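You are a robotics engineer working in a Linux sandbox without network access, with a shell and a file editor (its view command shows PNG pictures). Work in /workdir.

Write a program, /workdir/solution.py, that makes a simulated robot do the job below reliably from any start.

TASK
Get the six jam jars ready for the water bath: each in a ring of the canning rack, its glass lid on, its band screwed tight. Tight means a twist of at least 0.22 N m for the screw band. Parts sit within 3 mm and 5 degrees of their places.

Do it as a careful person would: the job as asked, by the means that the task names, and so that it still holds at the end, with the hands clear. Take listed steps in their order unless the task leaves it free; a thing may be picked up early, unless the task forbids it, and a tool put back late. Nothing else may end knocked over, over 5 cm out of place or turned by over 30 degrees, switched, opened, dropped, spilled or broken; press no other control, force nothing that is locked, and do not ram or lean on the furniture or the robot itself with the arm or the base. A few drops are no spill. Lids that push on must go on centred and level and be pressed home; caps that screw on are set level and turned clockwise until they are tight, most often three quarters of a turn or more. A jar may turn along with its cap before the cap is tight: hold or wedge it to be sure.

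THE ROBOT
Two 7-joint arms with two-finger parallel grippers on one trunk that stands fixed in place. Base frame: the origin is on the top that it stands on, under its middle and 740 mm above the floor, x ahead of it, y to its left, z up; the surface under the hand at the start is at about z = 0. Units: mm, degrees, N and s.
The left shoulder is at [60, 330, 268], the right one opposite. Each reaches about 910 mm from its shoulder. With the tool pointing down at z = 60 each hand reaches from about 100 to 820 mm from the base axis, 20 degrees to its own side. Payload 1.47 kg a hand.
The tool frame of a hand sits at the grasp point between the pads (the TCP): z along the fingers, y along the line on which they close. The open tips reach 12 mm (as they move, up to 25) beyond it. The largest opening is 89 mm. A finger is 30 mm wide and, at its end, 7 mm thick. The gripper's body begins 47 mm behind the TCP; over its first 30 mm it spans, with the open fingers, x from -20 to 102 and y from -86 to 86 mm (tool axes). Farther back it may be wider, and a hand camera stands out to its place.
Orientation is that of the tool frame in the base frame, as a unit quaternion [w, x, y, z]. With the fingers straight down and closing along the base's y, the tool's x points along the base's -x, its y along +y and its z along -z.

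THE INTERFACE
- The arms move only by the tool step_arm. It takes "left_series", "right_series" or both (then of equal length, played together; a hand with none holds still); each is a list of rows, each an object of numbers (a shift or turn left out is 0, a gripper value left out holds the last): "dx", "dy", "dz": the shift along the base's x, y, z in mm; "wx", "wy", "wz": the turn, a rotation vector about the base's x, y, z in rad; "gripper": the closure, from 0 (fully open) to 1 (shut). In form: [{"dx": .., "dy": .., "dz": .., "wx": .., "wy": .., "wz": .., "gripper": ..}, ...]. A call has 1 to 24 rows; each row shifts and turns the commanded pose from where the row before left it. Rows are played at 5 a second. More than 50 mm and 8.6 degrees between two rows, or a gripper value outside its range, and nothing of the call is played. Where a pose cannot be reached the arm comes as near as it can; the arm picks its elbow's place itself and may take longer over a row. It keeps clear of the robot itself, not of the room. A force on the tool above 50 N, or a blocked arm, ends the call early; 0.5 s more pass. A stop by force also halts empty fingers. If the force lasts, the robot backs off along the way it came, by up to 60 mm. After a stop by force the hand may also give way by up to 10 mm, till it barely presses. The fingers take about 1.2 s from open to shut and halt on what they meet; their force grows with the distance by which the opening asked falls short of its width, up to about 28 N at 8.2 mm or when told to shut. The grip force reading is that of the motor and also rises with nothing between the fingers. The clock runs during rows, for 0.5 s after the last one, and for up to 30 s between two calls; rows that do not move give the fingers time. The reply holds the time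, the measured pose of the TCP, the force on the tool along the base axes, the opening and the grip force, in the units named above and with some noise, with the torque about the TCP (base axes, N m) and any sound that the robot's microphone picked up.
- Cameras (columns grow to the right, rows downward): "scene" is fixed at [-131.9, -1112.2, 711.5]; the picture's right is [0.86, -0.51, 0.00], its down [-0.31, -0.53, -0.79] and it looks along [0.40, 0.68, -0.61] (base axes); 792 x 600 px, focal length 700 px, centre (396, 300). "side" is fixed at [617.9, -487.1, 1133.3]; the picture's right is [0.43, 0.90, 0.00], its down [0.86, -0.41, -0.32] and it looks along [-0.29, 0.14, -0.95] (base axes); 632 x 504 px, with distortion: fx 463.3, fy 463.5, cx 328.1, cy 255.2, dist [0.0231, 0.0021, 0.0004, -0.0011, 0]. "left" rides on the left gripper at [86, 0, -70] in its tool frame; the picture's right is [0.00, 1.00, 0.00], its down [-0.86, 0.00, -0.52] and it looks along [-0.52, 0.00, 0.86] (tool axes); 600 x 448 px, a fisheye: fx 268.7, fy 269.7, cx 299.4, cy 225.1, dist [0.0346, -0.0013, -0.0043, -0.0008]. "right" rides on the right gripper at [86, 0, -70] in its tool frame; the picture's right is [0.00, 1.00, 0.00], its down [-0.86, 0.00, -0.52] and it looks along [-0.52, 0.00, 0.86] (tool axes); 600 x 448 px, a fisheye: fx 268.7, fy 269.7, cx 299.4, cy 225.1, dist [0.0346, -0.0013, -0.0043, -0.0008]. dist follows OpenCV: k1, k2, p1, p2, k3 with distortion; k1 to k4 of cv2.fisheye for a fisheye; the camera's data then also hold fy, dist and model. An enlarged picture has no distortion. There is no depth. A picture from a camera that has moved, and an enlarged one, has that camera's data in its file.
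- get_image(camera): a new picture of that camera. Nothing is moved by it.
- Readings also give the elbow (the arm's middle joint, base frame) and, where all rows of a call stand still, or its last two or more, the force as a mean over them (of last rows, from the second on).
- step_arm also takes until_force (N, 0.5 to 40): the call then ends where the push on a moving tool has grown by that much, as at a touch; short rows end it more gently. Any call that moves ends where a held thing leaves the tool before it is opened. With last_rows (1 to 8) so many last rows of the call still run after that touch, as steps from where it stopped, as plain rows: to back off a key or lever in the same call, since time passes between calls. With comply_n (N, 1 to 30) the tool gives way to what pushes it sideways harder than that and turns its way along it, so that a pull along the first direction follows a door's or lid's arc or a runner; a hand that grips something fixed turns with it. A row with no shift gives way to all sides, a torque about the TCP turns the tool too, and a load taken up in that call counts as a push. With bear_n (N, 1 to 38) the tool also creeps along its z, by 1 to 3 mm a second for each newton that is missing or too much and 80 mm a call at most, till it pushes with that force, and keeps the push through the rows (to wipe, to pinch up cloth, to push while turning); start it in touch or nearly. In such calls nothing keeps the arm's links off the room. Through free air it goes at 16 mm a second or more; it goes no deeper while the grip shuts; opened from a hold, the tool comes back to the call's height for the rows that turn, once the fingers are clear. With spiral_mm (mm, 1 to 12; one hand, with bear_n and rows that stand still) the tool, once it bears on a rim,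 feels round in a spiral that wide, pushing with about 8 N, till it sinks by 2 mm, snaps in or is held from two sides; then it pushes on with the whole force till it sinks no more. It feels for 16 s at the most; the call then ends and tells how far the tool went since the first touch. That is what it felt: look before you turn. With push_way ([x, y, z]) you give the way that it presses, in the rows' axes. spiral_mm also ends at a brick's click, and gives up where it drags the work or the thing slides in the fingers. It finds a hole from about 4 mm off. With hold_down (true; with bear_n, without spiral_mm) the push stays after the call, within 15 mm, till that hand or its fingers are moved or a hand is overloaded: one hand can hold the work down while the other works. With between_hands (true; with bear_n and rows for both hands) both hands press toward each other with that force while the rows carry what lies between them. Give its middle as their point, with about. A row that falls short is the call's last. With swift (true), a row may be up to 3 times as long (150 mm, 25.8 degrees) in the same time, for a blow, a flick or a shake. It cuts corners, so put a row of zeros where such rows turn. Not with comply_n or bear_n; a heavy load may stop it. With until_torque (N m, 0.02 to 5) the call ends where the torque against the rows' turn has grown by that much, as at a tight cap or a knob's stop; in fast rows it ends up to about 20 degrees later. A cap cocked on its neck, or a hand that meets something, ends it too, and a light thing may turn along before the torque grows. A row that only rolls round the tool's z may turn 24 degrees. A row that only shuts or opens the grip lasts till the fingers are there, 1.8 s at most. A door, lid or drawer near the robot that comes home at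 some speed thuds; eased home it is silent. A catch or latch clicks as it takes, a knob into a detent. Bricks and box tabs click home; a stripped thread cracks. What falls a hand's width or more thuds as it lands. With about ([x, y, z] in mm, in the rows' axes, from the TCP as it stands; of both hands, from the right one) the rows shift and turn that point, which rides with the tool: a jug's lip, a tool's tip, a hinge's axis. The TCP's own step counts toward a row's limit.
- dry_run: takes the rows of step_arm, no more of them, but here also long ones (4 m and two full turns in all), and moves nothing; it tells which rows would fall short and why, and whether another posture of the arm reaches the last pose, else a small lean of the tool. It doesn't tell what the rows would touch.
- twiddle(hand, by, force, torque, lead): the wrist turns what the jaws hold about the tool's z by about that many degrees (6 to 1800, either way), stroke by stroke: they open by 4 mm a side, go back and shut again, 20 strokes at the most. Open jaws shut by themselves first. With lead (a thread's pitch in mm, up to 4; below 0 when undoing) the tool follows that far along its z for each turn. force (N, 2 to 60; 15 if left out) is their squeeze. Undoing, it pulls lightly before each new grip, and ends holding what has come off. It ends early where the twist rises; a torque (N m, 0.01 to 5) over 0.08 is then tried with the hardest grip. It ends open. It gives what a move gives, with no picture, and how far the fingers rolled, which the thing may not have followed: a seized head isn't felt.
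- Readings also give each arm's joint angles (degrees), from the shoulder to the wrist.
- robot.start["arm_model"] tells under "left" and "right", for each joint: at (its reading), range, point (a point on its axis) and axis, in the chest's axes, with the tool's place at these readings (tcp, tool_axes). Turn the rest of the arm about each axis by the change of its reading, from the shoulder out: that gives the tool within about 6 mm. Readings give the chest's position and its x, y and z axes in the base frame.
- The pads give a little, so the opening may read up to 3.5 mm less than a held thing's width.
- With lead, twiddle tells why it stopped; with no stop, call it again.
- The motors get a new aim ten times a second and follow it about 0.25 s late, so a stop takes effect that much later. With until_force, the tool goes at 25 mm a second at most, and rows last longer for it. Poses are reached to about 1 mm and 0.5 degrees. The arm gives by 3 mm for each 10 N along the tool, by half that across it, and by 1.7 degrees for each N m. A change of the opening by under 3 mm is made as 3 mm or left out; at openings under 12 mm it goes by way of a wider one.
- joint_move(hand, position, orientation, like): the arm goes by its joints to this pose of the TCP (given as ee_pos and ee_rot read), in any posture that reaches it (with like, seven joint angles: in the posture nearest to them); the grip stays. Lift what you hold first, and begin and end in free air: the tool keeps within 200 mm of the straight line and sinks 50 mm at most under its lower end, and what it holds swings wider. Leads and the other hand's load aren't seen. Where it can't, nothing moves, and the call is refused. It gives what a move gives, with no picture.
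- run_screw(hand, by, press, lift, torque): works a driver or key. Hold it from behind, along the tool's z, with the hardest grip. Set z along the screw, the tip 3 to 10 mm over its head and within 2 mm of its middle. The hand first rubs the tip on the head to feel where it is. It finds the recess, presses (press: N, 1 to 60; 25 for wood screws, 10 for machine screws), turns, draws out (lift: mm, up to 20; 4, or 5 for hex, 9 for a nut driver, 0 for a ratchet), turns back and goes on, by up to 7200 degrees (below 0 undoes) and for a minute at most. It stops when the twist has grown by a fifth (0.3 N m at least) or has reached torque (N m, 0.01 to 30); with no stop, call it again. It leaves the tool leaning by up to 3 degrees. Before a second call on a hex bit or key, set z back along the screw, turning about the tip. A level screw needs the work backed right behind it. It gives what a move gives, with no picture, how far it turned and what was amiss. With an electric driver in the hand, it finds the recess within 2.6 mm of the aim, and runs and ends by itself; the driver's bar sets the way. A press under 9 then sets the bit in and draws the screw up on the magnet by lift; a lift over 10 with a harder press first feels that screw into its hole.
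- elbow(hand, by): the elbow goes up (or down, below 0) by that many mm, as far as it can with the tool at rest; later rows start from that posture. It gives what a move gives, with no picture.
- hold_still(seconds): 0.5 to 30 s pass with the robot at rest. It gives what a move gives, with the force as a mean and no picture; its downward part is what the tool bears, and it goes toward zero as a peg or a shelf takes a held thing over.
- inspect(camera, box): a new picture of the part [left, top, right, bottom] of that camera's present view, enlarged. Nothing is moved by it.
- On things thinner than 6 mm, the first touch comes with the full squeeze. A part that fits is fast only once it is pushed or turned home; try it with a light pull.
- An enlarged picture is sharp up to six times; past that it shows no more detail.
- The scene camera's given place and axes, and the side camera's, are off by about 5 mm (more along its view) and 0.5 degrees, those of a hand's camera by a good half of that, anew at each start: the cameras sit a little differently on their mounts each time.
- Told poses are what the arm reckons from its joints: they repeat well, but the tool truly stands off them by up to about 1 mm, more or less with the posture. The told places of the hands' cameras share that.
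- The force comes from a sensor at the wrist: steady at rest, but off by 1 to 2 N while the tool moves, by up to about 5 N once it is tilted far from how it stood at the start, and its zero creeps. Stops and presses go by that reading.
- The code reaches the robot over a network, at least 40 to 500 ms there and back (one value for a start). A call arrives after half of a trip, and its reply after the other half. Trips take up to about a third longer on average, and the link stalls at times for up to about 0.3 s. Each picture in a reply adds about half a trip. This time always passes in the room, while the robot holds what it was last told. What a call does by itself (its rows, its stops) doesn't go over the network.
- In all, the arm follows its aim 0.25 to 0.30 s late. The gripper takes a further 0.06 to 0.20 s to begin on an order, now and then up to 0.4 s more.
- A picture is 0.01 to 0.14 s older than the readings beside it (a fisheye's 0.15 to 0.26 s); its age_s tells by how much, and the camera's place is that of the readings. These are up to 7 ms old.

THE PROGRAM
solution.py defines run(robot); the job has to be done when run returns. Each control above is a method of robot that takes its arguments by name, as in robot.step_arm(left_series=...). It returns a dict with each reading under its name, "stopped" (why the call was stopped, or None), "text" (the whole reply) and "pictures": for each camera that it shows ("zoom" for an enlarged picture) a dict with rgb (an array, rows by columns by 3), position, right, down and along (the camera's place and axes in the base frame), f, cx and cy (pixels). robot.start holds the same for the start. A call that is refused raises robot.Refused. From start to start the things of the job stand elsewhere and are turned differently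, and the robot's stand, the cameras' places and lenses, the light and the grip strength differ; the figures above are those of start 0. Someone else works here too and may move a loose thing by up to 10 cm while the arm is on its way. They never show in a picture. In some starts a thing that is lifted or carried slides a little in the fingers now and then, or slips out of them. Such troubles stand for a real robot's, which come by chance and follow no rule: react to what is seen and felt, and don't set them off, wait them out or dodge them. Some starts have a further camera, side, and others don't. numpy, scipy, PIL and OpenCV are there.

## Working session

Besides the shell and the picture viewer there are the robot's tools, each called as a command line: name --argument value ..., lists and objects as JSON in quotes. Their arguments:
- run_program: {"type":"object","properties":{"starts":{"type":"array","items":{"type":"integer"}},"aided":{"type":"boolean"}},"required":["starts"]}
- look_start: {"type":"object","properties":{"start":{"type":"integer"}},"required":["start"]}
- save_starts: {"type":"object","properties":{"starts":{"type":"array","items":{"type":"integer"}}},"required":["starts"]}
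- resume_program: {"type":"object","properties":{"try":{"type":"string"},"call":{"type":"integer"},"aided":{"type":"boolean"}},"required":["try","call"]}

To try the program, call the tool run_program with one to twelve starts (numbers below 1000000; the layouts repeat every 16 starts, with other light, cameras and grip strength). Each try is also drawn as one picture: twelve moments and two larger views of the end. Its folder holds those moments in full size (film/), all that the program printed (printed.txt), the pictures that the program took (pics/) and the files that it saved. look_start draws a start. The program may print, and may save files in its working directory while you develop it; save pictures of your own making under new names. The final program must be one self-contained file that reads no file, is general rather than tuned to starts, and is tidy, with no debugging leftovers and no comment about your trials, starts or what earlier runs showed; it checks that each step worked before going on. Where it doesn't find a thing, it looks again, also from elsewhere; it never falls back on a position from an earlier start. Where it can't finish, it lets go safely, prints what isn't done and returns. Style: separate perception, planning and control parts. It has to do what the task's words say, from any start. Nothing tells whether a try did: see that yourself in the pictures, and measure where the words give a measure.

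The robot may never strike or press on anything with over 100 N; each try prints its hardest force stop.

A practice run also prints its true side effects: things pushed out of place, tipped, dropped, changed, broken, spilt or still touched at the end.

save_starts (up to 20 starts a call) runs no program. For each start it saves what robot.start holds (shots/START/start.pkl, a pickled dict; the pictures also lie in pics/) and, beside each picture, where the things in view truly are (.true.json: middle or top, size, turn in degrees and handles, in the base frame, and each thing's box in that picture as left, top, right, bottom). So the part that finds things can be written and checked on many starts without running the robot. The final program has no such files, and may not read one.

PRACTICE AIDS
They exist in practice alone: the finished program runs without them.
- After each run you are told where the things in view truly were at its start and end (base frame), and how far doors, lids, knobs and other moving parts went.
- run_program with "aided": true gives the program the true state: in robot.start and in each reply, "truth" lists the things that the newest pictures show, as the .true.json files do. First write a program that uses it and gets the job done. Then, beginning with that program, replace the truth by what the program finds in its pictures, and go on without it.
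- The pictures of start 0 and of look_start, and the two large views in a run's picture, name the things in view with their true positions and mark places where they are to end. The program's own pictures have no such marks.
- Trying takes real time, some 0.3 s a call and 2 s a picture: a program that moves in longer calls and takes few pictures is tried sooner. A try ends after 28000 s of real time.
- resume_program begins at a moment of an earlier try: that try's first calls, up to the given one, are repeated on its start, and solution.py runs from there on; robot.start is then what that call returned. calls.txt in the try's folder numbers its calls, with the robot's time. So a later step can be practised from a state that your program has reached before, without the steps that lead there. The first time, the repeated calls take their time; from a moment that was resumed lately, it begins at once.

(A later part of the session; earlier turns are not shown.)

View /workdir/runs/002_start5/pics/000_scene.png

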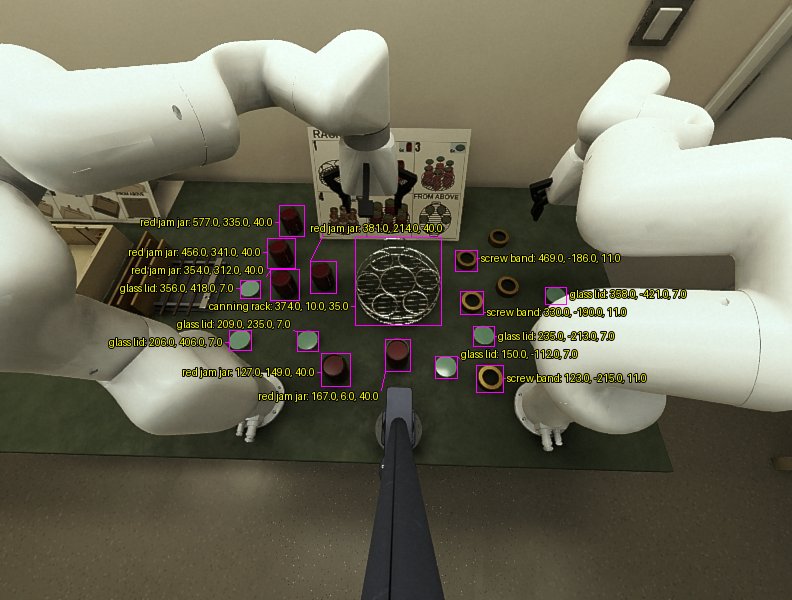

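View /workdir/runs/002_start5/pics/000_left.png

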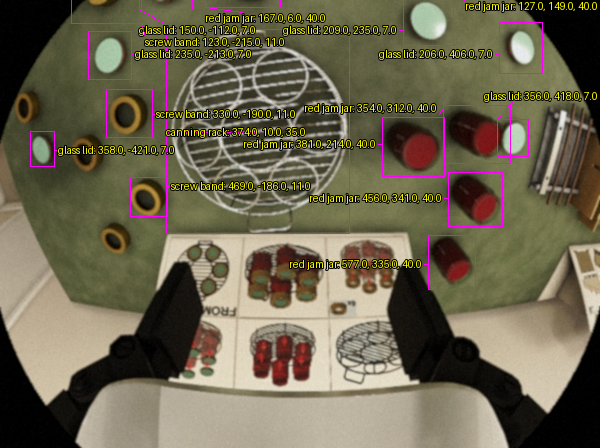

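```bash
cd /workdir; python3 - <<'E'
import pickle
for s in range(20):
    d=pickle.load(open(f'shots/{s}/start.pkl','rb'))
    print(s,[k for k in d if 'head' in k], [(c,p['rgb'].shape[:2],p['f'],p.get('model')) for c,p in d['pictures'].items()])
    print('   ',d['left_joint angles'],d['right_joint angles'])
E
```

```text
0 [] [('scene', (600, 792), 700.1, None), ('right', (448, 600), 268.7, 'fisheye'), ('left', (448, 600), 268.7, 'fisheye'), ('side', (504, 632), 463.3, 'radial')]
    [37.2, 13.6, 5.9, 96.6, -1.4, 69.8, -136.5] [-52.4, -36.7, 16.3, 141.5, 10.1, 74.3, 138.0]
1 [] [('scene', (600, 792), 824.2, None), ('right', (448, 600), 268.7, 'fisheye'), ('left', (448, 600), 268.7, 'fisheye'), ('side', (504, 632), 591.6, 'radial')]
    [22.7, 7.2, 16.7, 101.1, -2.2, 72.0, -140.1] [-61.6, -29.0, 39.6, 132.2, 19.0, 71.8, 148.2]
2 [] [('scene', (600, 792), 824.2, None), ('right', (448, 600), 268.7, 'fisheye'), ('left', (448, 600), 268.7, 'fisheye'), ('side', (504, 632), 615.9, 'radial')]
    [63.5, -43.1, -37.7, 131.4, -24.7, 85.6, -143.9] [36.0, -9.2, 4.1, 112.4, 0.6, 76.8, -140.1]
3 [] [('scene', (600, 792), 824.2, None), ('right', (448, 600), 268.7, 'fisheye'), ('left', (448, 600), 268.7, 'fisheye'), ('side', (504, 632), 596.6, 'radial')]
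    [74.9, -23.1, -51.7, 120.7, -18.6, 74.9, -149.3] [61.9, -25.0, -23.7, 122.8, -9.9, 80.4, -138.2]
4 [] [('scene', (600, 792), 824.2, None), ('right', (448, 600), 268.7, 'fisheye'), ('left', (448, 600), 268.7, 'fisheye'), ('side', (504, 632), 687.4, 'radial')]
    [82.2, -37.5, -50.8, 129.4, -28.9, 78.1, -135.5] [22.6, -4.0, 2.4, 111.4, 0.2, 72.6, -155.1]
5 ['head pan, tilt'] [('scene', (600, 792), 326.4, None), ('right', (448, 600), 268.7, 'fisheye'), ('left', (448, 600), 268.7, 'fisheye'), ('side', (504, 632), 641.1, 'radial')]
    [40.0, -11.1, -0.7, 116.5, -0.1, 74.6, -140.6] [-57.9, -36.1, 46.5, 132.8, 26.2, 75.4, 155.5]
6 [] [('scene', (600, 792), 762.3, None), ('right', (448, 600), 268.7, 'fisheye'), ('left', (448, 600), 268.7, 'fisheye'), ('side', (504, 632), 593.1, 'radial')]
    [40.1, -12.0, -13.3, 118.6, -2.9, 73.0, -151.9] [59.0, -25.3, -21.2, 119.4, -9.0, 84.5, -139.5]
7 [] [('scene', (600, 792), 623.0, None), ('right', (448, 600), 268.7, 'fisheye'), ('left', (448, 600), 268.7, 'fisheye'), ('side', (504, 632), 582.0, 'radial')]
    [30.0, 9.1, 10.7, 97.3, -1.8, 73.7, -138.9] [-85.4, -15.3, -3.0, 117.5, -0.8, 77.7, 91.9]
8 [] [('scene', (600, 792), 736.2, None), ('right', (448, 600), 268.7, 'fisheye'), ('left', (448, 600), 268.7, 'fisheye'), ('side', (504, 632), 492.5, 'radial')]
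    [35.3, 19.9, 14.2, 81.9, -4.9, 78.9, -130.3] [-87.7, -15.1, -0.9, 122.6, -0.3, 72.5, 91.4]
9 [] [('scene', (600, 792), 808.8, None), ('right', (448, 600), 268.7, 'fisheye'), ('left', (448, 600), 268.7, 'fisheye'), ('side', (504, 632), 517.7, 'radial')]
    [80.5, -47.6, -46.1, 128.2, -32.3, 89.2, -133.9] [37.2, -11.8, 1.5, 111.6, 0.3, 80.2, -141.4]
10 [] [('scene', (600, 792), 824.2, None), ('right', (448, 600), 268.7, 'fisheye'), ('left', (448, 600), 268.7, 'fisheye'), ('side', (504, 632), 681.0, 'radial')]
    [39.9, -12.2, -1.1, 116.0, -0.3, 76.1, -141.1] [78.4, -36.1, -46.6, 126.0, -25.8, 81.5, -138.1]
11 [] [('scene', (600, 792), 602.9, None), ('right', (448, 600), 268.7, 'fisheye'), ('left', (448, 600), 268.7, 'fisheye'), ('side', (504, 632), 626.8, 'radial')]
    [27.2, 1.2, 7.3, 96.8, -0.2, 82.1, -145.5] [79.1, -35.4, -47.4, 126.3, -25.7, 80.3, -137.9]
12 [] [('scene', (600, 792), 573.3, None), ('right', (448, 600), 268.7, 'fisheye'), ('left', (448, 600), 268.7, 'fisheye'), ('side', (504, 632), 668.0, 'radial')]
    [44.0, 3.6, 4.6, 95.2, -0.3, 81.3, -131.3] [-79.9, -15.2, -8.0, 123.3, -2.3, 71.7, 93.1]
13 [] [('scene', (600, 792), 659.1, None), ('right', (448, 600), 268.7, 'fisheye'), ('left', (448, 600), 268.7, 'fisheye'), ('side', (504, 632), 669.4, 'radial')]
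    [35.8, -10.4, 3.5, 109.7, 0.7, 80.6, -140.9] [72.5, -44.8, -43.5, 131.7, -29.1, 84.7, -138.6]
14 [] [('scene', (600, 792), 602.8, None), ('right', (448, 600), 268.7, 'fisheye'), ('left', (448, 600), 268.7, 'fisheye'), ('side', (504, 632), 656.2, 'radial')]
    [-46.0, -26.2, 18.8, 124.0, 8.3, 81.0, 149.7] [29.6, 7.8, 9.8, 101.3, -1.4, 71.0, -140.2]
15 [] [('scene', (600, 792), 659.9, None), ('right', (448, 600), 268.7, 'fisheye'), ('left', (448, 600), 268.7, 'fisheye'), ('side', (504, 632), 546.8, 'radial')]
    [37.2, -15.5, -0.6, 122.9, -0.2, 72.6, -143.4] [72.2, -45.5, -41.3, 128.1, -28.1, 89.3, -139.1]
16 [] [('scene', (600, 792), 824.2, None), ('right', (448, 600), 268.7, 'fisheye'), ('left', (448, 600), 268.7, 'fisheye'), ('side', (504, 632), 506.3, 'radial')]
    [43.0, 2.0, 4.6, 97.6, -0.1, 80.4, -132.3] [-88.1, -15.2, -0.6, 120.6, -0.2, 74.6, 91.3]
17 [] [('scene', (600, 792), 696.1, None), ('right', (448, 600), 268.7, 'fisheye'), ('left', (448, 600), 268.7, 'fisheye'), ('side', (504, 632), 414.3, 'radial')]
    [26.6, 15.5, 14.4, 84.3, -3.9, 80.6, -138.9] [-60.7, -22.3, 43.4, 120.7, 15.6, 76.3, 156.7]
18 [] [('scene', (600, 792), 760.4, None), ('right', (448, 600), 268.7, 'fisheye'), ('left', (448, 600), 268.7, 'fisheye'), ('side', (504, 632), 606.8, 'radial')]
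    [74.6, -22.3, -58.4, 124.2, -20.2, 69.1, -154.2] [35.8, -9.3, 4.1, 108.1, 0.7, 81.2, -140.3]
19 [] [('scene', (600, 792), 824.2, None), ('right', (448, 600), 268.7, 'fisheye'), ('left', (448, 600), 268.7, 'fisheye'), ('side', (504, 632), 471.0, 'radial')]
    [61.9, -31.6, -24.3, 123.3, -12.5, 86.1, -138.2] [83.5, -18.2, -52.3, 123.5, -15.3, 68.6, -141.7]
```

```bash
cd /workdir; cat > solution.py <<'E'
import numpy as np, os, pickle, time
from scipy.spatial.transform import Rotation as Rot
def run(robot):
    print(os.getcwd(), os.listdir('.'), os.path.exists('/workdir/dev'))
    print([a for a in dir(robot) if not a.startswith('_')])
    s=robot.start
    print(s.get('truth'))
    def go(hand,cur,p):
        d=np.array(p)-np.array(cur[hand+'_ee_pos'])
        n=int(np.ceil(np.linalg.norm(d)/30))
        rows=[dict(dx=d[0]/n,dy=d[1]/n,dz=d[2]/n)]*n
        t=time.time()
        r=robot.step_arm(**{hand+'_series':rows})
        print(time.time()-t,r['text'],list(r['pictures']),[k for k in r])
        return r
    r=go('left',s,[400,10,200])
    t=time.time()
    a=robot.get_image(camera='left')
    print(time.time()-t,a['text'],list(a['pictures']),[k for k in a])
    print(a.get('truth'))
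    t=time.time()
    a=robot.inspect(camera='left',box=[150,0,450,230])
    print(time.time()-t,a['text'],{k:(v if k!='rgb' else v.shape) for k,v in a['pictures']['zoom'].items()})
    r=go('left',r,[400,214,150])
    a=robot.get_image(camera='left')
    a=robot.inspect(camera='left',box=[200,80,400,280])
    r=go('left',r,[230,235,150])
    r=go('left',r,[209,235,50])
    a=robot.get_image(camera='left')
    a=robot.inspect(camera='left',box=[220,160,380,320])
    r=go('right',r,[330,-190,150])
    r=go('right',r,[330,-190,50])
    a=robot.get_image(camera='right')
    print(a.get('truth'))
    a=robot.inspect(camera='right',box=[220,160,380,320])
    a=robot.inspect(camera='scene',box=[300,110,490,250])
    a=robot.dry_run(left_series=[dict(dx=900)])
    print(a)
E
```

```text
(no output)
```

run_program --starts '[5]' --aided true

```text
start 5: the program ran to its end; ended at 14 s after 16 calls; force stops 0; side effects: none; picture: runs/003_start5/film.png
truly, at the start (base frame, mm): canning rack middle [374.0, 10.0, 35.0], turned -84.0 degrees; red jam jar middle [167.0, 6.0, 40.0], turned 165.0 degrees; glass lid middle [206.0, 406.0, 7.0], turned -32.0 degrees; red jam jar middle [127.0, 149.0, 40.0], turned 125.0 degrees; glass lid middle [209.0, 235.0, 7.0], turned -7.0 degrees; red jam jar middle [354.0, 312.0, 40.0], turned -59.0 degrees; glass lid middle [356.0, 418.0, 7.0], turned -54.0 degrees; red jam jar middle [381.0, 214.0, 40.0], turned -166.0 degrees; glass lid middle [150.0, -112.0, 7.0], turned -175.0 degrees; red jam jar middle [456.0, 341.0, 40.0], turned -71.0 degrees; glass lid middle [235.0, -213.0, 7.0], turned 70.0 degrees; red jam jar middle [577.0, 335.0, 40.0], turned -154.0 degrees; glass lid middle [358.0, -421.0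, 7.0], turned 103.0 degrees; screw band middle [330.0, -190.0, 11.0], turned -89.0 degrees; screw band middle [469.0, -186.0, 11.0], turned 86.0 degrees; screw band middle [123.0, -215.0, 11.0], turned -9.0 degrees
truly, at the end (base frame, mm): canning rack middle [374.0, 10.0, 35.0], turned -84.0 degrees; red jam jar middle [167.0, 6.0, 40.0], turned 165.0 degrees; glass lid middle [206.0, 406.0, 7.0], turned -32.0 degrees; red jam jar middle [127.0, 149.0, 40.0], turned 125.0 degrees; glass lid middle [209.0, 235.0, 7.0], turned -7.0 degrees; red jam jar middle [354.0, 312.0, 40.0], turned -59.0 degrees; glass lid middle [356.0, 418.0, 7.0], turned -54.0 degrees; red jam jar middle [381.0, 214.0, 40.0], turned -166.0 degrees; glass lid middle [150.0, -112.0, 7.0], turned -175.0 degrees; red jam jar middle [456.0, 341.0, 40.0], turned -71.0 degrees; glass lid middle [235.0, -213.0, 7.0], turned 70.0 degrees; red jam jar middle [577.0, 335.0, 40.0], turned -154.0 degrees; glass lid middle [358.0, -421.0, 7.0], turned 103.0 degrees; screw band middle [330.0, -190.0, 11.0], turned -89.0 degrees; screw band middle [469.0, -186.0, 11.0], turned 86.0 degrees; screw band middle [123.0, -215.0, 11.0], turned -9.0 degrees
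at its end (1 is at the shoulder); short by 332.0 mm and 0.0 degrees; no clear posture reaches the last pose from here)', 'left hand would fall short': 'row 1 (row 1: joint 1 at its end (1 is at the shoulder); short by 332.0 mm and 0.0 degrees; no clear posture reaches the last pose from here)', 'truth': [{'name': 'canning rack', 'centre': [374.0, 10.0, 35.0], 'size': [231.0, 253.0, 69.0], 'yaw': -84.0, 'tilt': 0, 'foot_top_z': [0.0, 69.0]}, {'name': 'red jam jar', 'centre': [167.0, 6.0, 40.0], 'size': [58.0, 58.0, 80.0], 'yaw': 165.0, 'tilt': 0, 'foot_top_z': [0.0, 80.0]}, {'name': 'glass lid', 'centre': [206.0, 406.0, 7.0], 'size': [52.0, 52.0, 13.0], 'yaw': -32.0, 'tilt': 0, 'foot_top_z': [0.0, 13.0]}, {'name': 'red jam jar', 'centre': [127.0, 149.0, 40.0], 'size': [58.0, 58.0, 80.0], 'yaw': 125.0, 'tilt': 0, 'foot_top_z': [0.0, 80.0]}, {'name': 'glass lid', 'centre': [209.0, 235.0, 7.0], 'size': [52.0, 52.0, 13.0], 'yaw': -7.0, 'tilt': 0, 'foot_top_z': [0.0, 13.0]}, {'name': 'red jam jar', 'centre': [354.0, 312.0, 40.0], 'size': [58.0, 58.0, 80.0], 'yaw': -59.0, 'tilt': 0, 'foot_top_z': [0.0, 80.0]}, {'name': 'glass lid', 'centre': [356.0, 418.0, 7.0], 'size': [52.0, 52.0, 13.0], 'yaw': -54.0, 'tilt': 0, 'foot_top_z': [0.0, 13.0]}, {'name': 'red jam jar', 'centre': [381.0, 214.0, 40.0], 'size': [58.0, 58.0, 80.0], 'yaw': -166.0, 'tilt': 0, 'foot_top_z': [0.0, 80.0]}, {'name': 'glass lid', 'centre': [150.0, -112.0, 7.0], 'size': [52.0, 52.0, 13.0], 'yaw': -175.0, 'tilt': 0, 'foot_top_z': [0.0, 13.0]}, {'name': 'red jam jar', 'centre': [456.0, 341.0, 40.0], 'size': [58.0, 58.0, 80.0], 'yaw': -71.0, 'tilt': 0, 'foot_top_z': [0.0, 80.0]}, {'name': 'glass lid', 'centre': [235.0, -213.0, 7.0], 'size': [52.0, 52.0, 13.0], 'yaw': 70.0, 'tilt': 0, 'foot_top_z': [0.0, 13.0]},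 {'name': 'red jam jar', 'centre': [577.0, 335.0, 40.0], 'size': [58.0, 58.0, 80.0], 'yaw': -154.0, 'tilt': 0, 'foot_top_z': [0.0, 80.0]}, {'name': 'glass lid', 'centre': [358.0, -421.0, 7.0], 'size': [52.0, 52.0, 13.0], 'yaw': 103.0, 'tilt': 0, 'foot_top_z': [0.0, 13.0]}, {'name': 'screw band', 'centre': [330.0, -190.0, 11.0], 'size': [59.0, 58.0, 22.0], 'yaw': -89.0, 'tilt': 0, 'foot_top_z': [0.0, 22.0]}, {'name': 'screw band', 'centre': [469.0, -186.0, 11.0], 'size': [59.0, 58.0, 22.0], 'yaw': 86.0, 'tilt': 0, 'foot_top_z': [0.0, 22.0]}, {'name': 'screw band', 'centre': [123.0, -215.0, 11.0], 'size': [59.0, 58.0, 22.0], 'yaw': -9.0, 'tilt': 0, 'foot_top_z': [0.0, 22.0]}], 'pictures': {}}
```

```bash
cd /workdir; ls -R runs/003_start5; cut -c1-420 runs/003_start5/printed.txt | head -90; cat runs/003_start5/calls.txt
```

```text
runs/003_start5:
calls.txt
film
film.png
pics
printed.txt
solution.py

runs/003_start5/film:
00_0s.png
01_0s.png
02_7s.png
03_7s.png
04_7s.png
05_7s.png
06_13s.png
07_13s.png
08_13s.png
09_13s.png
10_14s.png
11_14s.png

runs/003_start5/pics:
000_left.json
000_left.png
000_right.json
000_right.png
000_scene.json
000_scene.png
000_side.json
000_side.png
002_left.json
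002_left.png
003_zoom.json
003_zoom.png
005_left.json
005_left.png
006_zoom.json
006_zoom.png
010_left.json
010_left.png
011_zoom.json
011_zoom.png
015_right.json
015_right.png
016_zoom.json
016_zoom.png
017_zoom.json
017_zoom.png
/workdir/runs/003_start5 ['.link', 'solution.py', 'printed.txt', 'pics'] True
['Refused', 'start']
[{'name': 'canning rack', 'centre': [374.0, 10.0, 35.0], 'size': [231.0, 253.0, 69.0], 'yaw': -84.0, 'tilt': 0, 'foot_top_z': [0.0, 69.0]}, {'name': 'red jam jar', 'centre': [167.0, 6.0, 40.0], 'size': [58.0, 58.0, 80.0], 'yaw': 165.0, 'tilt': 0, 'foot_top_z': [0.0, 80.0]}, {'name': 'glass lid', 'centre': [206.0, 406.0, 7.0], 'size': [52.0, 52.0, 13.0], 'yaw': -32.0, 'tilt': 0, 'foot_top_z': [0.0, 13.0]}, {'name': 'r
0.8045978546142578 clock: 1.5
left_ee_pos: [399.5, 9.7, 200.0]
left_ee_rot: [-0.001, -0.001, 1.0, 0.001]
left_ft_force: [0.1, -0.1, 0.3]
left_moment: [0.01, 0.02, 0.0]
left_width: 88.7
left_finger_force: 0.0
left_joint angles: [41.3, 1.2, 2.0, 120.2, -0.1, 58.7, -136.6]
left_elbow: [103.0, 289.9, 560.0]
right_ee_pos: [417.1, -333.7, 260.0]
right_ee_rot: [0.0, 0.0, 1.0, 0.0]
right_ft_force: [0.0, 0.1, -0.1]
right_moment: [-0.01, 0.01, 0.0]
right_width: 88.7
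right_finger_force: 0.0
right_joint angles: [-57.9, -36.1, 46.5, 132.9, 26.2, 75.4, 155.5]
right_elbow: [15.9, -188.0, 525.8]
left joints allow a turn about the tool's z of: [30.0, -310.0]
chest position: [0.1, 0.0, 268.0]
chest axes: [[1.0, 0.0, 0.0], [0.0, 1.0, 0.0], [0.0, 0.0, 1.0]]
head pan, tilt: [1.5, 61.1] [] ['stopped', 'text', 'clock', 'left_ee_pos', 'left_ee_rot', 'left_ft_force', 'left_moment', 'left_width', 'left_finger_force', 'left_joint angles', 'left_elbow', 'right_ee_pos', 'right_ee_rot', 'right_ft_force', 'right_moment', 'right_width', 'right_finger_force', 'right_joint angles', 'right_elbow', "left joints allow a turn about the tool's z of", 'chest position', 'chest axes', 'head 
1.4422130584716797 taken ['left'] ['stopped', 'text', 'taken', 'truth', 'pictures']
[{'name': 'canning rack', 'centre': [374.0, 10.0, 35.0], 'size': [231.0, 253.0, 69.0], 'yaw': -84.0, 'tilt': 0, 'foot_top_z': [0.0, 69.0]}, {'name': 'red jam jar', 'centre': [167.0, 6.0, 40.0], 'size': [58.0, 58.0, 80.0], 'yaw': 165.0, 'tilt': 0, 'foot_top_z': [0.0, 80.0]}, {'name': 'glass lid', 'centre': [206.0, 406.0, 7.0], 'size': [52.0, 52.0, 13.0], 'yaw': -32.0, 'tilt': 0, 'foot_top_z': [0.0, 13.0]}, {'name': 'r
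1.2347917556762695 1.36 times; it has an f, cx and cy of its own {'position': array([312.7,   9.4, 270.7]), 'right': array([-4.e-04,  1.e+00,  4.e-04]), 'down': array([0.8558, 0.    , 0.5174]), 'along': array([ 5.174e-01,  5.000e-04, -8.558e-01]), 'f': 364.1, 'cx': 298.3, 'cy': 520.8, 'age_s': 0.194, 'rgb': (600, 600, 3)}
1.4181592464447021 clock: 4.3
left_ee_pos: [400.6, 214.5, 150.2]
left_ee_rot: [0.0, 0.0, 1.0, -0.001]
left_ft_force: [0.0, 0.0, 0.3]
left_moment: [0.01, 0.0, 0.01]
left_width: 88.7
left_finger_force: 0.0
left_joint angles: [29.6, -15.2, -10.8, 146.2, -3.6, 48.8, -158.4]
left_elbow: [40.9, 351.9, 563.9]
right_ee_pos: [417.1, -333.7, 259.9]
right_ee_rot: [0.0, 0.0, 1.0, 0.0]
right_ft_force: [0.0, -0.1, 0.0]
right_moment: [0.01, 0.01, 0.01]
right_width: 88.7
right_finger_force: 0.0
right_joint angles: [-57.9, -36.1, 46.5, 132.9, 26.2, 75.4, 155.5]
right_elbow: [15.9, -188.0, 525.8]
left joints allow a turn about the tool's z of: [20.0, -360.0]
chest position: [0.1, 0.0, 268.0]
chest axes: [[1.0, 0.0, 0.0], [0.0, 1.0, 0.0], [0.0, 0.0, 1.0]]
head pan, tilt: [1.5, 61.1] [] ['stopped', 'text', 'clock', 'left_ee_pos', 'left_ee_rot', 'left_ft_force', 'left_moment', 'left_width', 'left_finger_force', 'left_joint angles', 'left_elbow', 'right_ee_pos', 'right_ee_rot', 'right_ft_force', 'right_moment', 'right_width', 'right_finger_force', 'right_joint angles', 'right_elbow', "left joints allow a turn about the tool's z of", 'chest position', 'chest axes', 'head 
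1.285823106765747 clock: 6.8
left_ee_pos: [230.5, 234.6, 149.7]
left_ee_rot: [0.002, -0.001, 1.0, 0.0]
left_ft_force: [0.1, 0.0, 0.0]
left_moment: [-0.01, 0.01, -0.01]
left_width: 88.7
left_finger_force: 0.2
left_joint angles: [32.1, -59.7, -3.0, 173.1, -2.9, 66.5, -148.2]
left_elbow: [-130.1, 453.1, 461.0]
right_ee_pos: [417.1, -333.7, 260.0]
right_ee_rot: [0.0, 0.0, 1.0, 0.0]
right_ft_force: [0.0, 0.1, -0.2]
right_moment: [-0.01, 0.0, 0.0]
right_width: 88.7
right_finger_force: 0.1
right_joint angles: [-57.9, -36.0, 46.5, 132.8, 26.2, 75.4, 155.5]
right_elbow: [16.1, -188.9, 526.1]
left joints allow a turn about the tool's z of: [90.0, -310.0]
chest position: [0.1, 0.0, 268.0]
chest axes: [[1.0, 0.0, 0.0], [0.0, 1.0, 0.0], [0.0, 0.0, 1.0]]
head pan, tilt: [1.5, 61.1] [] ['stopped', 'text', 'clock', 'left_ee_pos', 'left_ee_rot', 'left_ft_force', 'left_moment', 'left_width', 'left_finger_force', 'left_joint angles', 'left_elbow', 'right_ee_pos', 'right_ee_rot', 'right_ft_force', 'right_moment', 'right_width', 'right_finger_force', 'right_joint angles', 'right_elbow', "left joints allow a turn about the tool's z of", 'chest position', 'chest axes', 'head 
1.3226542472839355 clock: 8.5
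left_ee_pos: [208.6, 234.0, 50.8]
left_ee_rot: [-0.002, 0.0, 1.0, -0.003]
left_ft_force: [0.1, -0.1, 0.2]
left_moment: [0.02, 0.0, -0.01]
left_width: 88.7
left_finger_force: 0.1
left_joint angles: [73.1, -78.2, -70.8, 181.1, -70.8, 77.6, -105.9]
left_elbow: [25.2, 615.1, 345.0]
right_ee_pos: [417.1, -333.8, 259.9]
right_ee_rot: [0.0, 0.0, 1.0, 0.0]
right_ft_force: [0.0, -0.3, -0.2]
right_moment: [0.04, 0.01, 0.0]
right_width: 88.7
right_finger_force: 0.1
right_joint angles: [-57.9, -36.1, 46.6, 132.8, 26.2, 75.4, 155.5]
right_elbow: [16.0, -188.0, 525.9]
left joints allow a turn about the tool's z of: [20.0, -280.0]
chest position: [0.1, 0.0, 268.0]
chest axes: [[1.0, -0.0001, 0.0], [0.0001, 1.0, 0.0], [0.0, 0.0, 1.0]]
head pan, tilt: [1.5, 61.1] [] ['stopped', 'text', 'clock', 'left_ee_pos', 'left_ee_rot', 'left_ft_force', 'left_moment', 'left_width', 'left_finger_force', 'left_joint angles', 'left_elbow', 'right_ee_pos', 'right_ee_rot', 'right_ft_force', 'right_moment', 'right_width', 'right_finger_force', 'right_joint angles', 'right_elbow', "left joints allow a turn about the tool's z of", 'chest position', 'chest axes', 'head 
1 1.5 s step_arm
2 1.6 s get_image
3 1.9 s inspect
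4 4.3 s step_arm
5 4.5 s get_image
6 4.8 s inspect
7 6.8 s step_arm
8 8.5 s step_arm
9 8.6 s get_image
10 8.9 s inspect
11 11.1 s step_arm
12 12.8 s step_arm
13 12.9 s get_image
14 13.2 s inspect
15 13.5 s inspect
16 13.8 s dry_run
```

```bash
cd /workdir; cat > dev/mont.py <<'E'
import sys
from PIL import Image
def mont(files,out,cols=3,h=600):
    ims=[Image.open(f).convert('RGB') for f in files]
    ims=[i.resize((int(i.width*h/i.height),h),Image.LANCZOS) for i in ims]
    w=max(i.width for i in ims)
    rows=(len(ims)+cols-1)//cols
    M=Image.new('RGB',(w*min(cols,len(ims)),h*rows))
    for k,i in enumerate(ims): M.paste(i,((k%cols)*w,(k//cols)*h))
    M.save(out)
if __name__=='__main__':
    mont(sys.argv[3:],'/workdir/dev/m.png',int(sys.argv[1]),int(sys.argv[2]))
E
python3 dev/mont.py 3 600 runs/003_start5/pics/*zoom.png runs/003_start5/pics/015_right.png
```

```text
(no output)
```

View /workdir/dev/m.png

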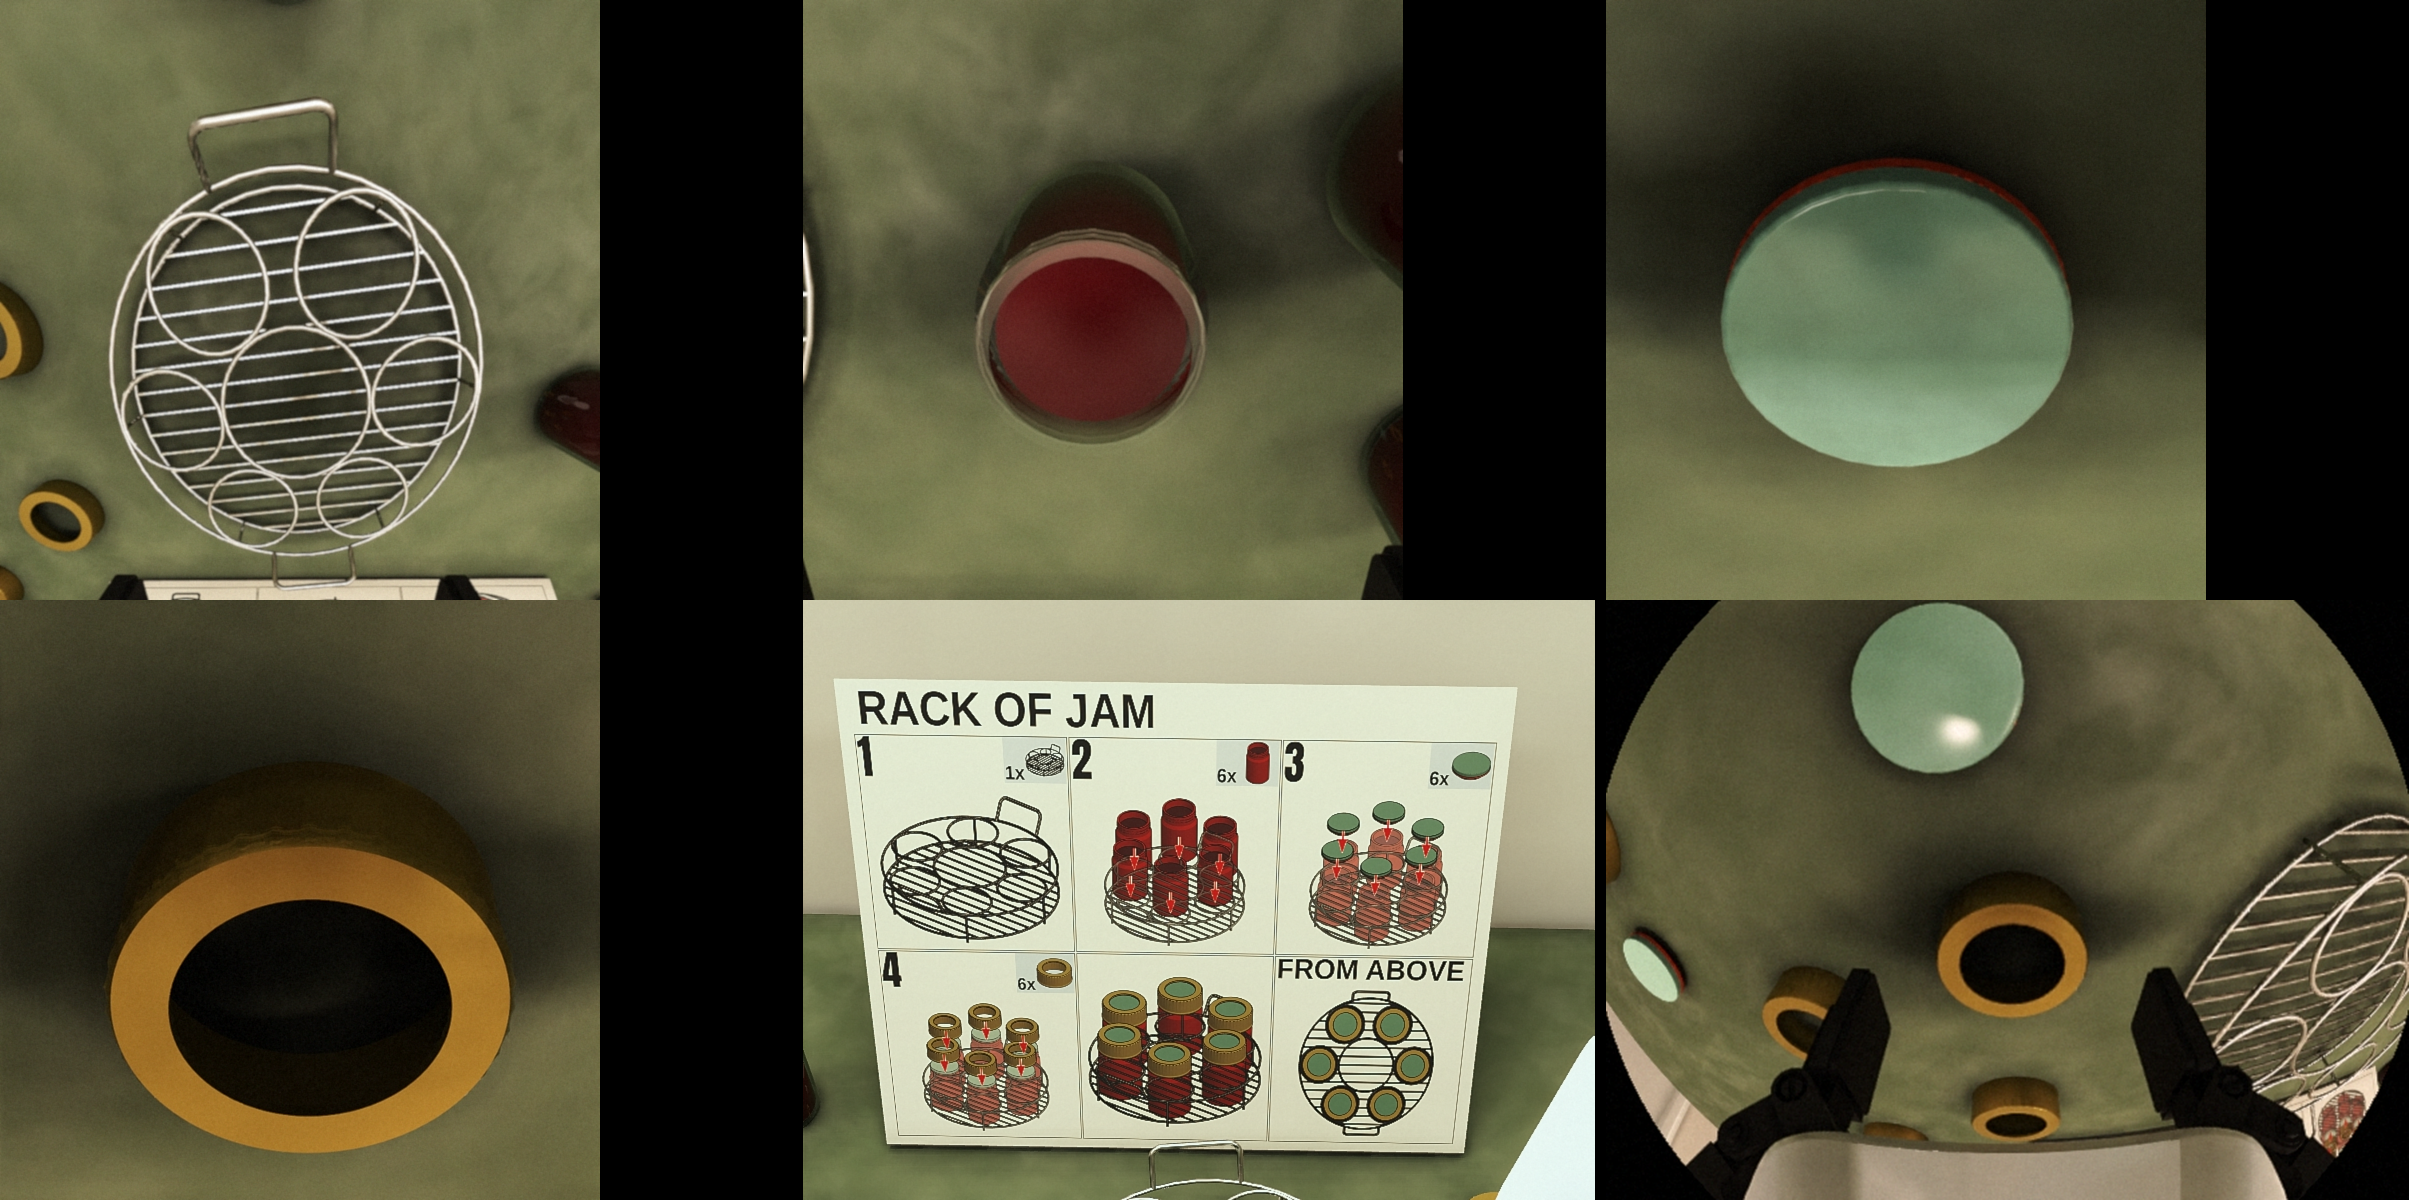

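```bash
cd /workdir; cat > dev/kin0.py <<'E'
import numpy as np, pickle, json, glob
from scipy.spatial.transform import Rotation as Rot
def rodr(a,t):
    K=np.array([[0,-a[2],a[1]],[a[2],0,-a[0]],[-a[1],a[0],0]])
    return np.eye(3)+np.sin(t)*K+(1-np.cos(t))*K@K
class Kin:
    def __init__(s,start,hand):
        m=start['arm_model'][hand]
        C=np.array(start['chest axes']).T; c=np.array(start['chest position'])
        s.at=np.array(m['at']); s.lim=np.array(m['range'])
        s.P=np.array(m['point'])@C.T+c; s.A=np.array(m['axis'])@C.T
        s.A/=np.linalg.norm(s.A,axis=1)[:,None]
        s.tcp=C@np.array(m['tcp'])+c; s.R=C@np.array(m['tool_axes']).T
    def fk(s,q):
        R=np.eye(3);t=np.zeros(3);P=[];A=[]
        for i in range(7):
            P.append(R@s.P[i]+t);A.append(R@s.A[i])
            Ri=rodr(s.A[i],np.radians(q[i]-s.at[i]))
            t=t+R@(s.P[i]-Ri@s.P[i]);R=R@Ri
        return R@s.tcp+t,R@s.R,np.array(P),np.array(A)
    def ik(s,p,Rt,q,margin=2,it=80):
        q=np.array(q,float)
        for k in range(it):
            x,R,P,A=s.fk(q)
            e=np.r_[p-x,200*Rot.from_matrix(Rt@R.T).as_rotvec()]
            if np.linalg.norm(e)<0.3: return q
            J=np.r_[np.cross(A,x-P).T,200*A.T]
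            free=np.ones(7,bool)
            for _ in range(3):
                Jf=J*free
                dq=np.degrees(Jf.T@np.linalg.solve(Jf@Jf.T+100*np.eye(6),e))
                hit=((q>=s.lim[:,1]-margin)&(dq>0))|((q<=s.lim[:,0]+margin)&(dq<0))
                if not hit.any():break
                free&=~hit
            dq*=min(1,20/max(np.abs(dq).max(),1e-9))
            q=np.clip(q+dq,s.lim[:,0]+margin,s.lim[:,1]-margin)
        return None
def down(yaw): return Rot.from_euler('z',yaw,degrees=True).as_matrix()@np.diag([-1,1,-1.])
if __name__=='__main__':
    np.set_printoptions(precision=1,suppress=True,linewidth=150)
    d=pickle.load(open('shots/0/start.pkl','rb'))
    for h in ('left','right'):
        k=Kin(d,h); x,R,P,A=k.fk(np.zeros(7)); print(h,x,R,P,A,sep='\n')
    k=Kin(d,'left')
    print(k.fk([73.1, -78.2, -70.8, 181.1, -70.8, 77.6, -105.9])[:2])
    k=Kin(d,'right');rng=np.random.default_rng(0)
    for z in (8,70,150,250):
      for r in (100,115,130,150,175,200,230,260):
        sol=[]
        for i in range(30):
            q=k.ik(np.array([60+r,-330,z]),down(rng.uniform(-180,180)),rng.uniform(k.lim[:,0],k.lim[:,1]))
            if q is not None: sol.append(q)
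        sol.sort(key=lambda q:-k.fk(q)[2][3,2])
        print(z,r,len(sol),sol[0] if sol else None,k.fk(sol[0])[2][3] if sol else None)
E
python3 dev/kin0.py; grep -n "right_joint\|right_elbow\|right_ee_pos" runs/003_start5/printed.txt | tail -6 | cut -c1-200
```

```text
left
[ -41.2  329.8 1150.2]
[[-1.  0. -0.]
 [-0. -1. -0.]
 [-0. -0.  1.]]
[[  59.9  329.8  268. ]
 [  59.9  329.8  268. ]
 [  59.8  329.8  561. ]
 [ 112.3  329.8  561. ]
 [  34.8  329.8  903.5]
 [  34.8  329.8  903.5]
 [ -41.2  329.8 1000.4]]
[[ 0.  0. -1.]
 [-0.  1.  0.]
 [ 0.  0. -1.]
 [-0.  1.  0.]
 [ 0.  0. -1.]
 [-0.  1.  0.]
 [ 0.  0. -1.]]
right
[ -41.  -330.3 1150.3]
[[-1.  0. -0.]
 [-0. -1. -0.]
 [-0. -0.  1.]]
[[  60.1 -330.2  268. ]
 [  60.1 -330.2  268. ]
 [  60.1 -330.2  561. ]
 [ 112.6 -330.1  561. ]
 [  35.  -330.2  903.5]
 [  35.  -330.2  903.5]
 [ -41.  -330.3 1000.5]]
[[ 0.  0.  1.]
 [-0.  1.  0.]
 [-0.  0.  1.]
 [-0.  1.  0.]
 [-0. -0.  1.]
 [-0.  1.  0.]
 [-0. -0.  1.]]
(array([208.6, 233.8,  50.9]), array([[-1., -0., -0.],
       [-0.,  1., -0.],
       [ 0., -0., -1.]]))
8 100 4 [ -31.8   -9.1   22.7  173.4 -166.6  -15.4 -156.8] [  72.  -313.8  565. ]
8 115 5 [ 22.8  -5.7 -18.5 170.1 173.  -15.4 -21.2] [  85.4 -337.6  564.5]
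8 130 9 [-144.3    3.5  148.1  167.2  173.   -15.9 -108.2] [  97.8 -337.2  563.2]
8 150 8 [ -93.5   -2.3   89.9  163.4 -172.1  -16.7 -140.2] [ 113.2 -321.9  560.8]
8 175 8 [  26.3    4.3  -29.2  158.4 -173.   -18.  -158. ] [ 132.2 -323.   556.8]
8 200 16 [-15.    7.5  17.6 153.5 173.  -19.5  10.5] [ 149.2 -337.5  552. ]
8 230 14 [-11.1  11.4  13.4 147.5 172.8 -21.5 -17.1] [ 168.6 -339.   545.1]
8 260 14 [-133.8    9.5  125.7  170.3  -27.3   17.   129.6] [  78.4 -372.7  562.1]
70 100 3 [ -18.2  -27.3   11.3  171.9 -171.   -35.3 -145.2] [ -21.  -292.6  552. ]
70 115 8 [ 14.9 -23.  -10.1 169.  173.  -34.   58.1] [  -2.4 -356.3  557.9]
70 130 5 [ 164.2   19.5 -168.5  166.1 -173.   -33.2  164.3] [  15.6 -306.7  561.4]
70 150 2 [  92.9  -60.5  -64.7  171.9  119.1  -64.2 -123.5] [ 119.8 -571.6  431.7]
70 175 20 [ 24.3 -10.4 -21.  157.6 173.  -32.3 117. ] [  63.6 -349.2  565.1]
70 200 13 [ 38.7  -6.4 -35.7 152.8 173.  -32.6 -51.1] [  87.  -347.8  564. ]
70 230 19 [ -92.2   -3.9   89.4  146.8 -172.9  -33.4  -43.9] [ 113.3 -312.8  560.4]
70 260 11 [-35.7   6.4  38.4 140.6 173.  -34.7  74.5] [ 138.7 -346.5  554.7]
150 100 13 [ 18.3 -41.8  -9.3 165.  172.6 -56.6 -89. ] [ -85.8 -387.4  521.1]
150 115 16 [ 16.7 -37.4  -9.4 162.6 173.  -54.6   5.4] [ -68.5 -377.9  532.2]
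150 130 15 [ -17.4  -33.5   10.7  160.1 -172.7  -53.1 -113.6] [ -50.1 -285.6  540.9]
150 150 13 [ 154.9   29.5 -163.2  156.9 -169.6  -52.   -10.5] [ -24.5 -273.7  547.8]
150 175 16 [ -18.8  -22.8   14.   152.4 -173.   -50.  -123.3] [   1.4 -296.8  557.9]
150 200 15 [ 22.1 -17.5 -17.7 147.8 173.  -49.2 163.1] [  28.4 -360.2  562.5]
150 230 14 [ 31.3 -12.1 -27.1 142.2 172.7 -48.8 118.9] [  59.2 -358.7  564.3]
150 260 13 [ -49.6   -7.3   45.8  136.3 -173.   -49.   -40.9] [  88.  -304.9  563.3]
250 100 21 [ 28.5 -48.4 -11.1 151.3 171.5 -76.7 -85.3] [ -97.3 -427.4  501.2]
250 115 15 [ -21.9  -43.9    9.7  149.3 -173.   -74.4  -48.9] [ -90.7 -260.   514.9]
250 130 15 [ -21.1  -40.3   10.4  147.2 -173.   -72.7 -164.5] [ -76.7 -267.3  524.8]
250 150 20 [ 20.7 -35.7 -11.4 144.4 173.  -70.9 143. ] [ -57.1 -385.7  535.9]
250 175 20 [ -21.   -30.2   13.   140.6 -173.   -69.1  140.5] [ -32.2 -282.1  546.9]
250 200 12 [ 14.1 -60.4  -9.6 156.4  -8.4  83.8 126.7] [-160.1 -394.5  457.7]
250 230 14 [  26.7  -19.2  -20.3  131.5  172.9  -66.8 -103.1] [  23.6 -369.   560.9]
250 260 15 [ 35.9 -14.  -29.6 126.  172.5 -66.4  34.3] [  53.7 -366.8  563.4]
107:right_elbow: [-88.9, -169.0, 468.9]
111:head pan, tilt: [1.5, 61.1] [] ['stopped', 'text', 'clock', 'left_ee_pos', 'left_ee_rot', 'left_ft_force', 'left_moment', 'left_width', 'left_finger_force', 'left_joint angles', 'left_elbow', 'rig
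121:right_ee_pos: [330.6, -190.6, 50.3]
127:right_joint angles: [-45.7, -41.3, 81.8, 157.4, 60.0, 48.9, 164.6]
128:right_elbow: [-34.0, -159.1, 493.0]
132:head pan, tilt: [1.5, 61.1] [] ['stopped', 'text', 'clock', 'left_ee_pos', 'left_ee_rot', 'left_ft_force', 'left_moment', 'left_width', 'left_finger_force', 'left_joint angles', 'left_elbow', 'rig
```

```bash
cd /workdir; cat > dev/xlib.py <<'E'
"""experiment helpers"""
import numpy as np, pickle, json, cv2
from scipy.spatial.transform import Rotation as Rot
from kin0 import Kin, down
np.set_printoptions(precision=2,suppress=True,linewidth=170)
def q2R(q): return Rot.from_quat([q[1],q[2],q[3],q[0]]).as_matrix()
def R2q(R):
    q=Rot.from_matrix(R).as_quat(); return [float(q[3]),float(q[0]),float(q[1]),float(q[2])]
class Cam:
    def __init__(s,d,rgb=None):
        s.d=d; s.rgb=d.get('rgb') if rgb is None else rgb
        s.p=np.array(d['position'],float); s.R=np.array([d['right'],d['down'],d['along']],float).T
        s.f=np.array([d['f'],d.get('fy',d['f'])]); s.c=np.array([d['cx'],d['cy']]); s.model=d.get('model'); s.k=np.array(d.get('dist',[0]*5),float)
    def proj(s,X):
        Y=(np.asarray(X,float)-s.p)@s.R
        if s.model=='fisheye':
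            r=np.hypot(Y[...,0],Y[...,1])+1e-12; t=np.arctan2(r,Y[...,2]); t2=t*t
            td=t*(1+t2*(s.k[0]+t2*(s.k[1]+t2*(s.k[2]+t2*s.k[3]))))
            u=Y[...,:2]*(td/r)[...,None]
        else:
            u=Y[...,:2]/Y[...,2:]
            if s.model=='radial':
                r2=(u**2).sum(-1,keepdims=True); u=u*(1+s.k[0]*r2+s.k[1]*r2*r2)
        return u*s.f+s.c
    def ray(s,uv):
        u=(np.asarray(uv,float)-s.c)/s.f
        if s.model=='fisheye':
            td=np.linalg.norm(u,axis=-1,keepdims=True)+1e-12;t=td.copy()
            for _ in range(8):
                t2=t*t; t=td/(1+t2*(s.k[0]+t2*(s.k[1]+t2*(s.k[2]+t2*s.k[3]))))
            v=np.concatenate([u/td*np.sin(t),np.cos(t)],-1)
        else: v=np.concatenate([u,np.ones_like(u[...,:1])],-1)
        return v@s.R.T
    def at_z(s,uv,z):
        v=s.ray(uv); return s.p+v*((z-s.p[2])/v[...,2:])
    def ortho(s,c,half,z,res):
        g=np.arange(-half,half+res/2,res); X=np.stack(np.broadcast_arrays(c[0]+g[:,None],c[1]+g[None,:],z),-1)
        uv=s.proj(X).astype(np.float32); return cv2.remap(s.rgb,uv[...,0],uv[...,1],cv2.INTER_CUBIC)
def load(base):
    return Cam(json.load(open(base+'.json')),cv2.imread(base+'.png')[...,::-1].copy())
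def save(f,im): cv2.imwrite(f,np.ascontiguousarray(im[...,::-1]) if im.ndim==3 else im)
def yaw_of(R): return np.degrees(np.arctan2(-R[1,0],-R[0,0]))
class X:
    def __init__(s,robot): s.robot=robot; s.r=robot.start; s.n=0; s.log=[]
    def pos(s,h): return np.array(s.r[h+'_ee_pos'])
    def rot(s,h): return q2R(s.r[h+'_ee_rot'])
    def show(s,h,tag=''):
        r=s.r; R=s.rot(h)
        std={'stopped','text','clock','truth','pictures','chest position','chest axes','head pan, tilt','arm_model'}
        extra={k:v for k,v in r.items() if k not in std and not k.startswith(('left_','right_')) and 'joints allow' not in k}
        print(f"{tag} t={r['clock']} {h} p={r[h+'_ee_pos']} yaw={yaw_of(R):.1f} tilt={np.degrees(R[:2,2])} F={r[h+'_ft_force']} M={r[h+'_moment']} w={r[h+'_width']} g={r[h+'_finger_force']} q={[round(v) for v in r[h+'_joint angles']]} stop={r['stopped']} {extra if extra else ''}")
    def step(s,h,rows,tag='',**kw):
        s.r=s.robot.step_arm(**{h+'_series':rows},**kw)
        if tag is not None: s.show(h,tag)
        return s.r
    def move(s,h,p,R=None,v=40,g=None,tag='move',turn=None,**kw):
        d=np.array(p,float)-s.pos(h)
        w=Rot.from_matrix(R@s.rot(h).T).as_rotvec() if R is not None else np.zeros(3)
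        if turn is not None: w=np.array([0,0,np.radians(turn)])
        n=max(1,int(np.ceil(max(np.linalg.norm(d)/v,np.degrees(np.linalg.norm(w))/8.4))))
        row=dict(zip(('dx','dy','dz','wx','wy','wz'),map(float,np.r_[d,w]/n)))
        if g is not None: row['gripper']=g
        while n>0:
            k=min(n,24); n-=k
            s.step(h,[row]*k,tag if n==0 else None,**kw)
            if s.r['stopped']:
                if n: s.show(h,tag)
                break
        return s.r
    def grip(s,h,w,tag='grip'):
        return s.step(h,[dict(gripper=float(np.clip(1-w/88.8,0,1)))],tag)
    def jm(s,h,p,R,like=None):
        kw={} if like is None else dict(like=[float(v) for v in like])
        try: s.r=s.robot.joint_move(hand=h,position=[float(v) for v in p],orientation=R2q(R),**kw); s.show(h,'jm'); return True
        except s.robot.Refused as e: print('refused',e); return False
    def still(s,h,t=0.5):
        s.r=s.robot.hold_still(seconds=t); s.show(h,'still')
    def pic(s,c):
        a=s.robot.get_image(camera=c); s.truth=a.get('truth'); return Cam(a['pictures'][c])
    def zoom(s,c,box):
        a=s.robot.inspect(camera=c,box=[int(v) for v in box]); return Cam(a['pictures']['zoom'])
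    def zoom_at(s,c,P,half,cam=None):
        cam=cam or Cam(s.robot.start['pictures'][c]); uv=cam.proj(P); k=half*cam.f[0]/np.linalg.norm(np.array(P)-cam.p)
        H,W=cam.rgb.shape[:2]
        return s.zoom(c,[max(0,uv[0]-k),max(0,uv[1]-k),min(W,uv[0]+k),min(H,uv[1]+k)])
E
cat > solution.py <<'E'
import sys; sys.path.insert(0,'/workdir/dev')
from xlib import *
def run(robot):
    x=X(robot)
    x.move('right',[400,-400,250],down(0))
    x.still('right'); x.step('right',[dict(dx=0)]); x.step('right',[dict(dx=10)]);x.still('right');x.step('right',[dict(dx=0.5)]);x.still('right')
    for yaw,p in ((0,[400,10,200]),(60,[385,30,150]),(120,[360,40,200]),(180,[330,10,170]),(180,[450,10,150])):
        x.move('left',p,down(yaw)); x.still('left')
        c=x.pic('left')
        x.zoom_at('left',[374,10,35],130,c)
    # left hand looks at the right hand from the side
    x.move('left',[380,150,250],down(90))
    x.move('left',[380,150,250],down(0))
    x.move('right',[380,-120,220],down(90))
    x.zoom_at('scene',[380,-120,260],120)
    R=Rot.from_euler('x',-60,degrees=True).as_matrix()@down(-90)
    x.jm('left',[380,60,260],R)
    for w in (89,66,58):
        x.grip('right',w); x.still('right')
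        c=x.pic('left'); x.zoom_at('left',[380,-120,260],100,c)
    x.move('right',[380,-120,220],down(0)); x.still('right')
    c=x.pic('left'); x.zoom_at('left',[360,-120,290],130,c)
    x.move('right',[380,-120,220],down(-90)); x.still('right')
    for w in (89,66,58):
        x.grip('right',w); x.still('right')
        x.zoom_at('left',[380,-120,260],100,c)
E
```

```text
(no output)
```

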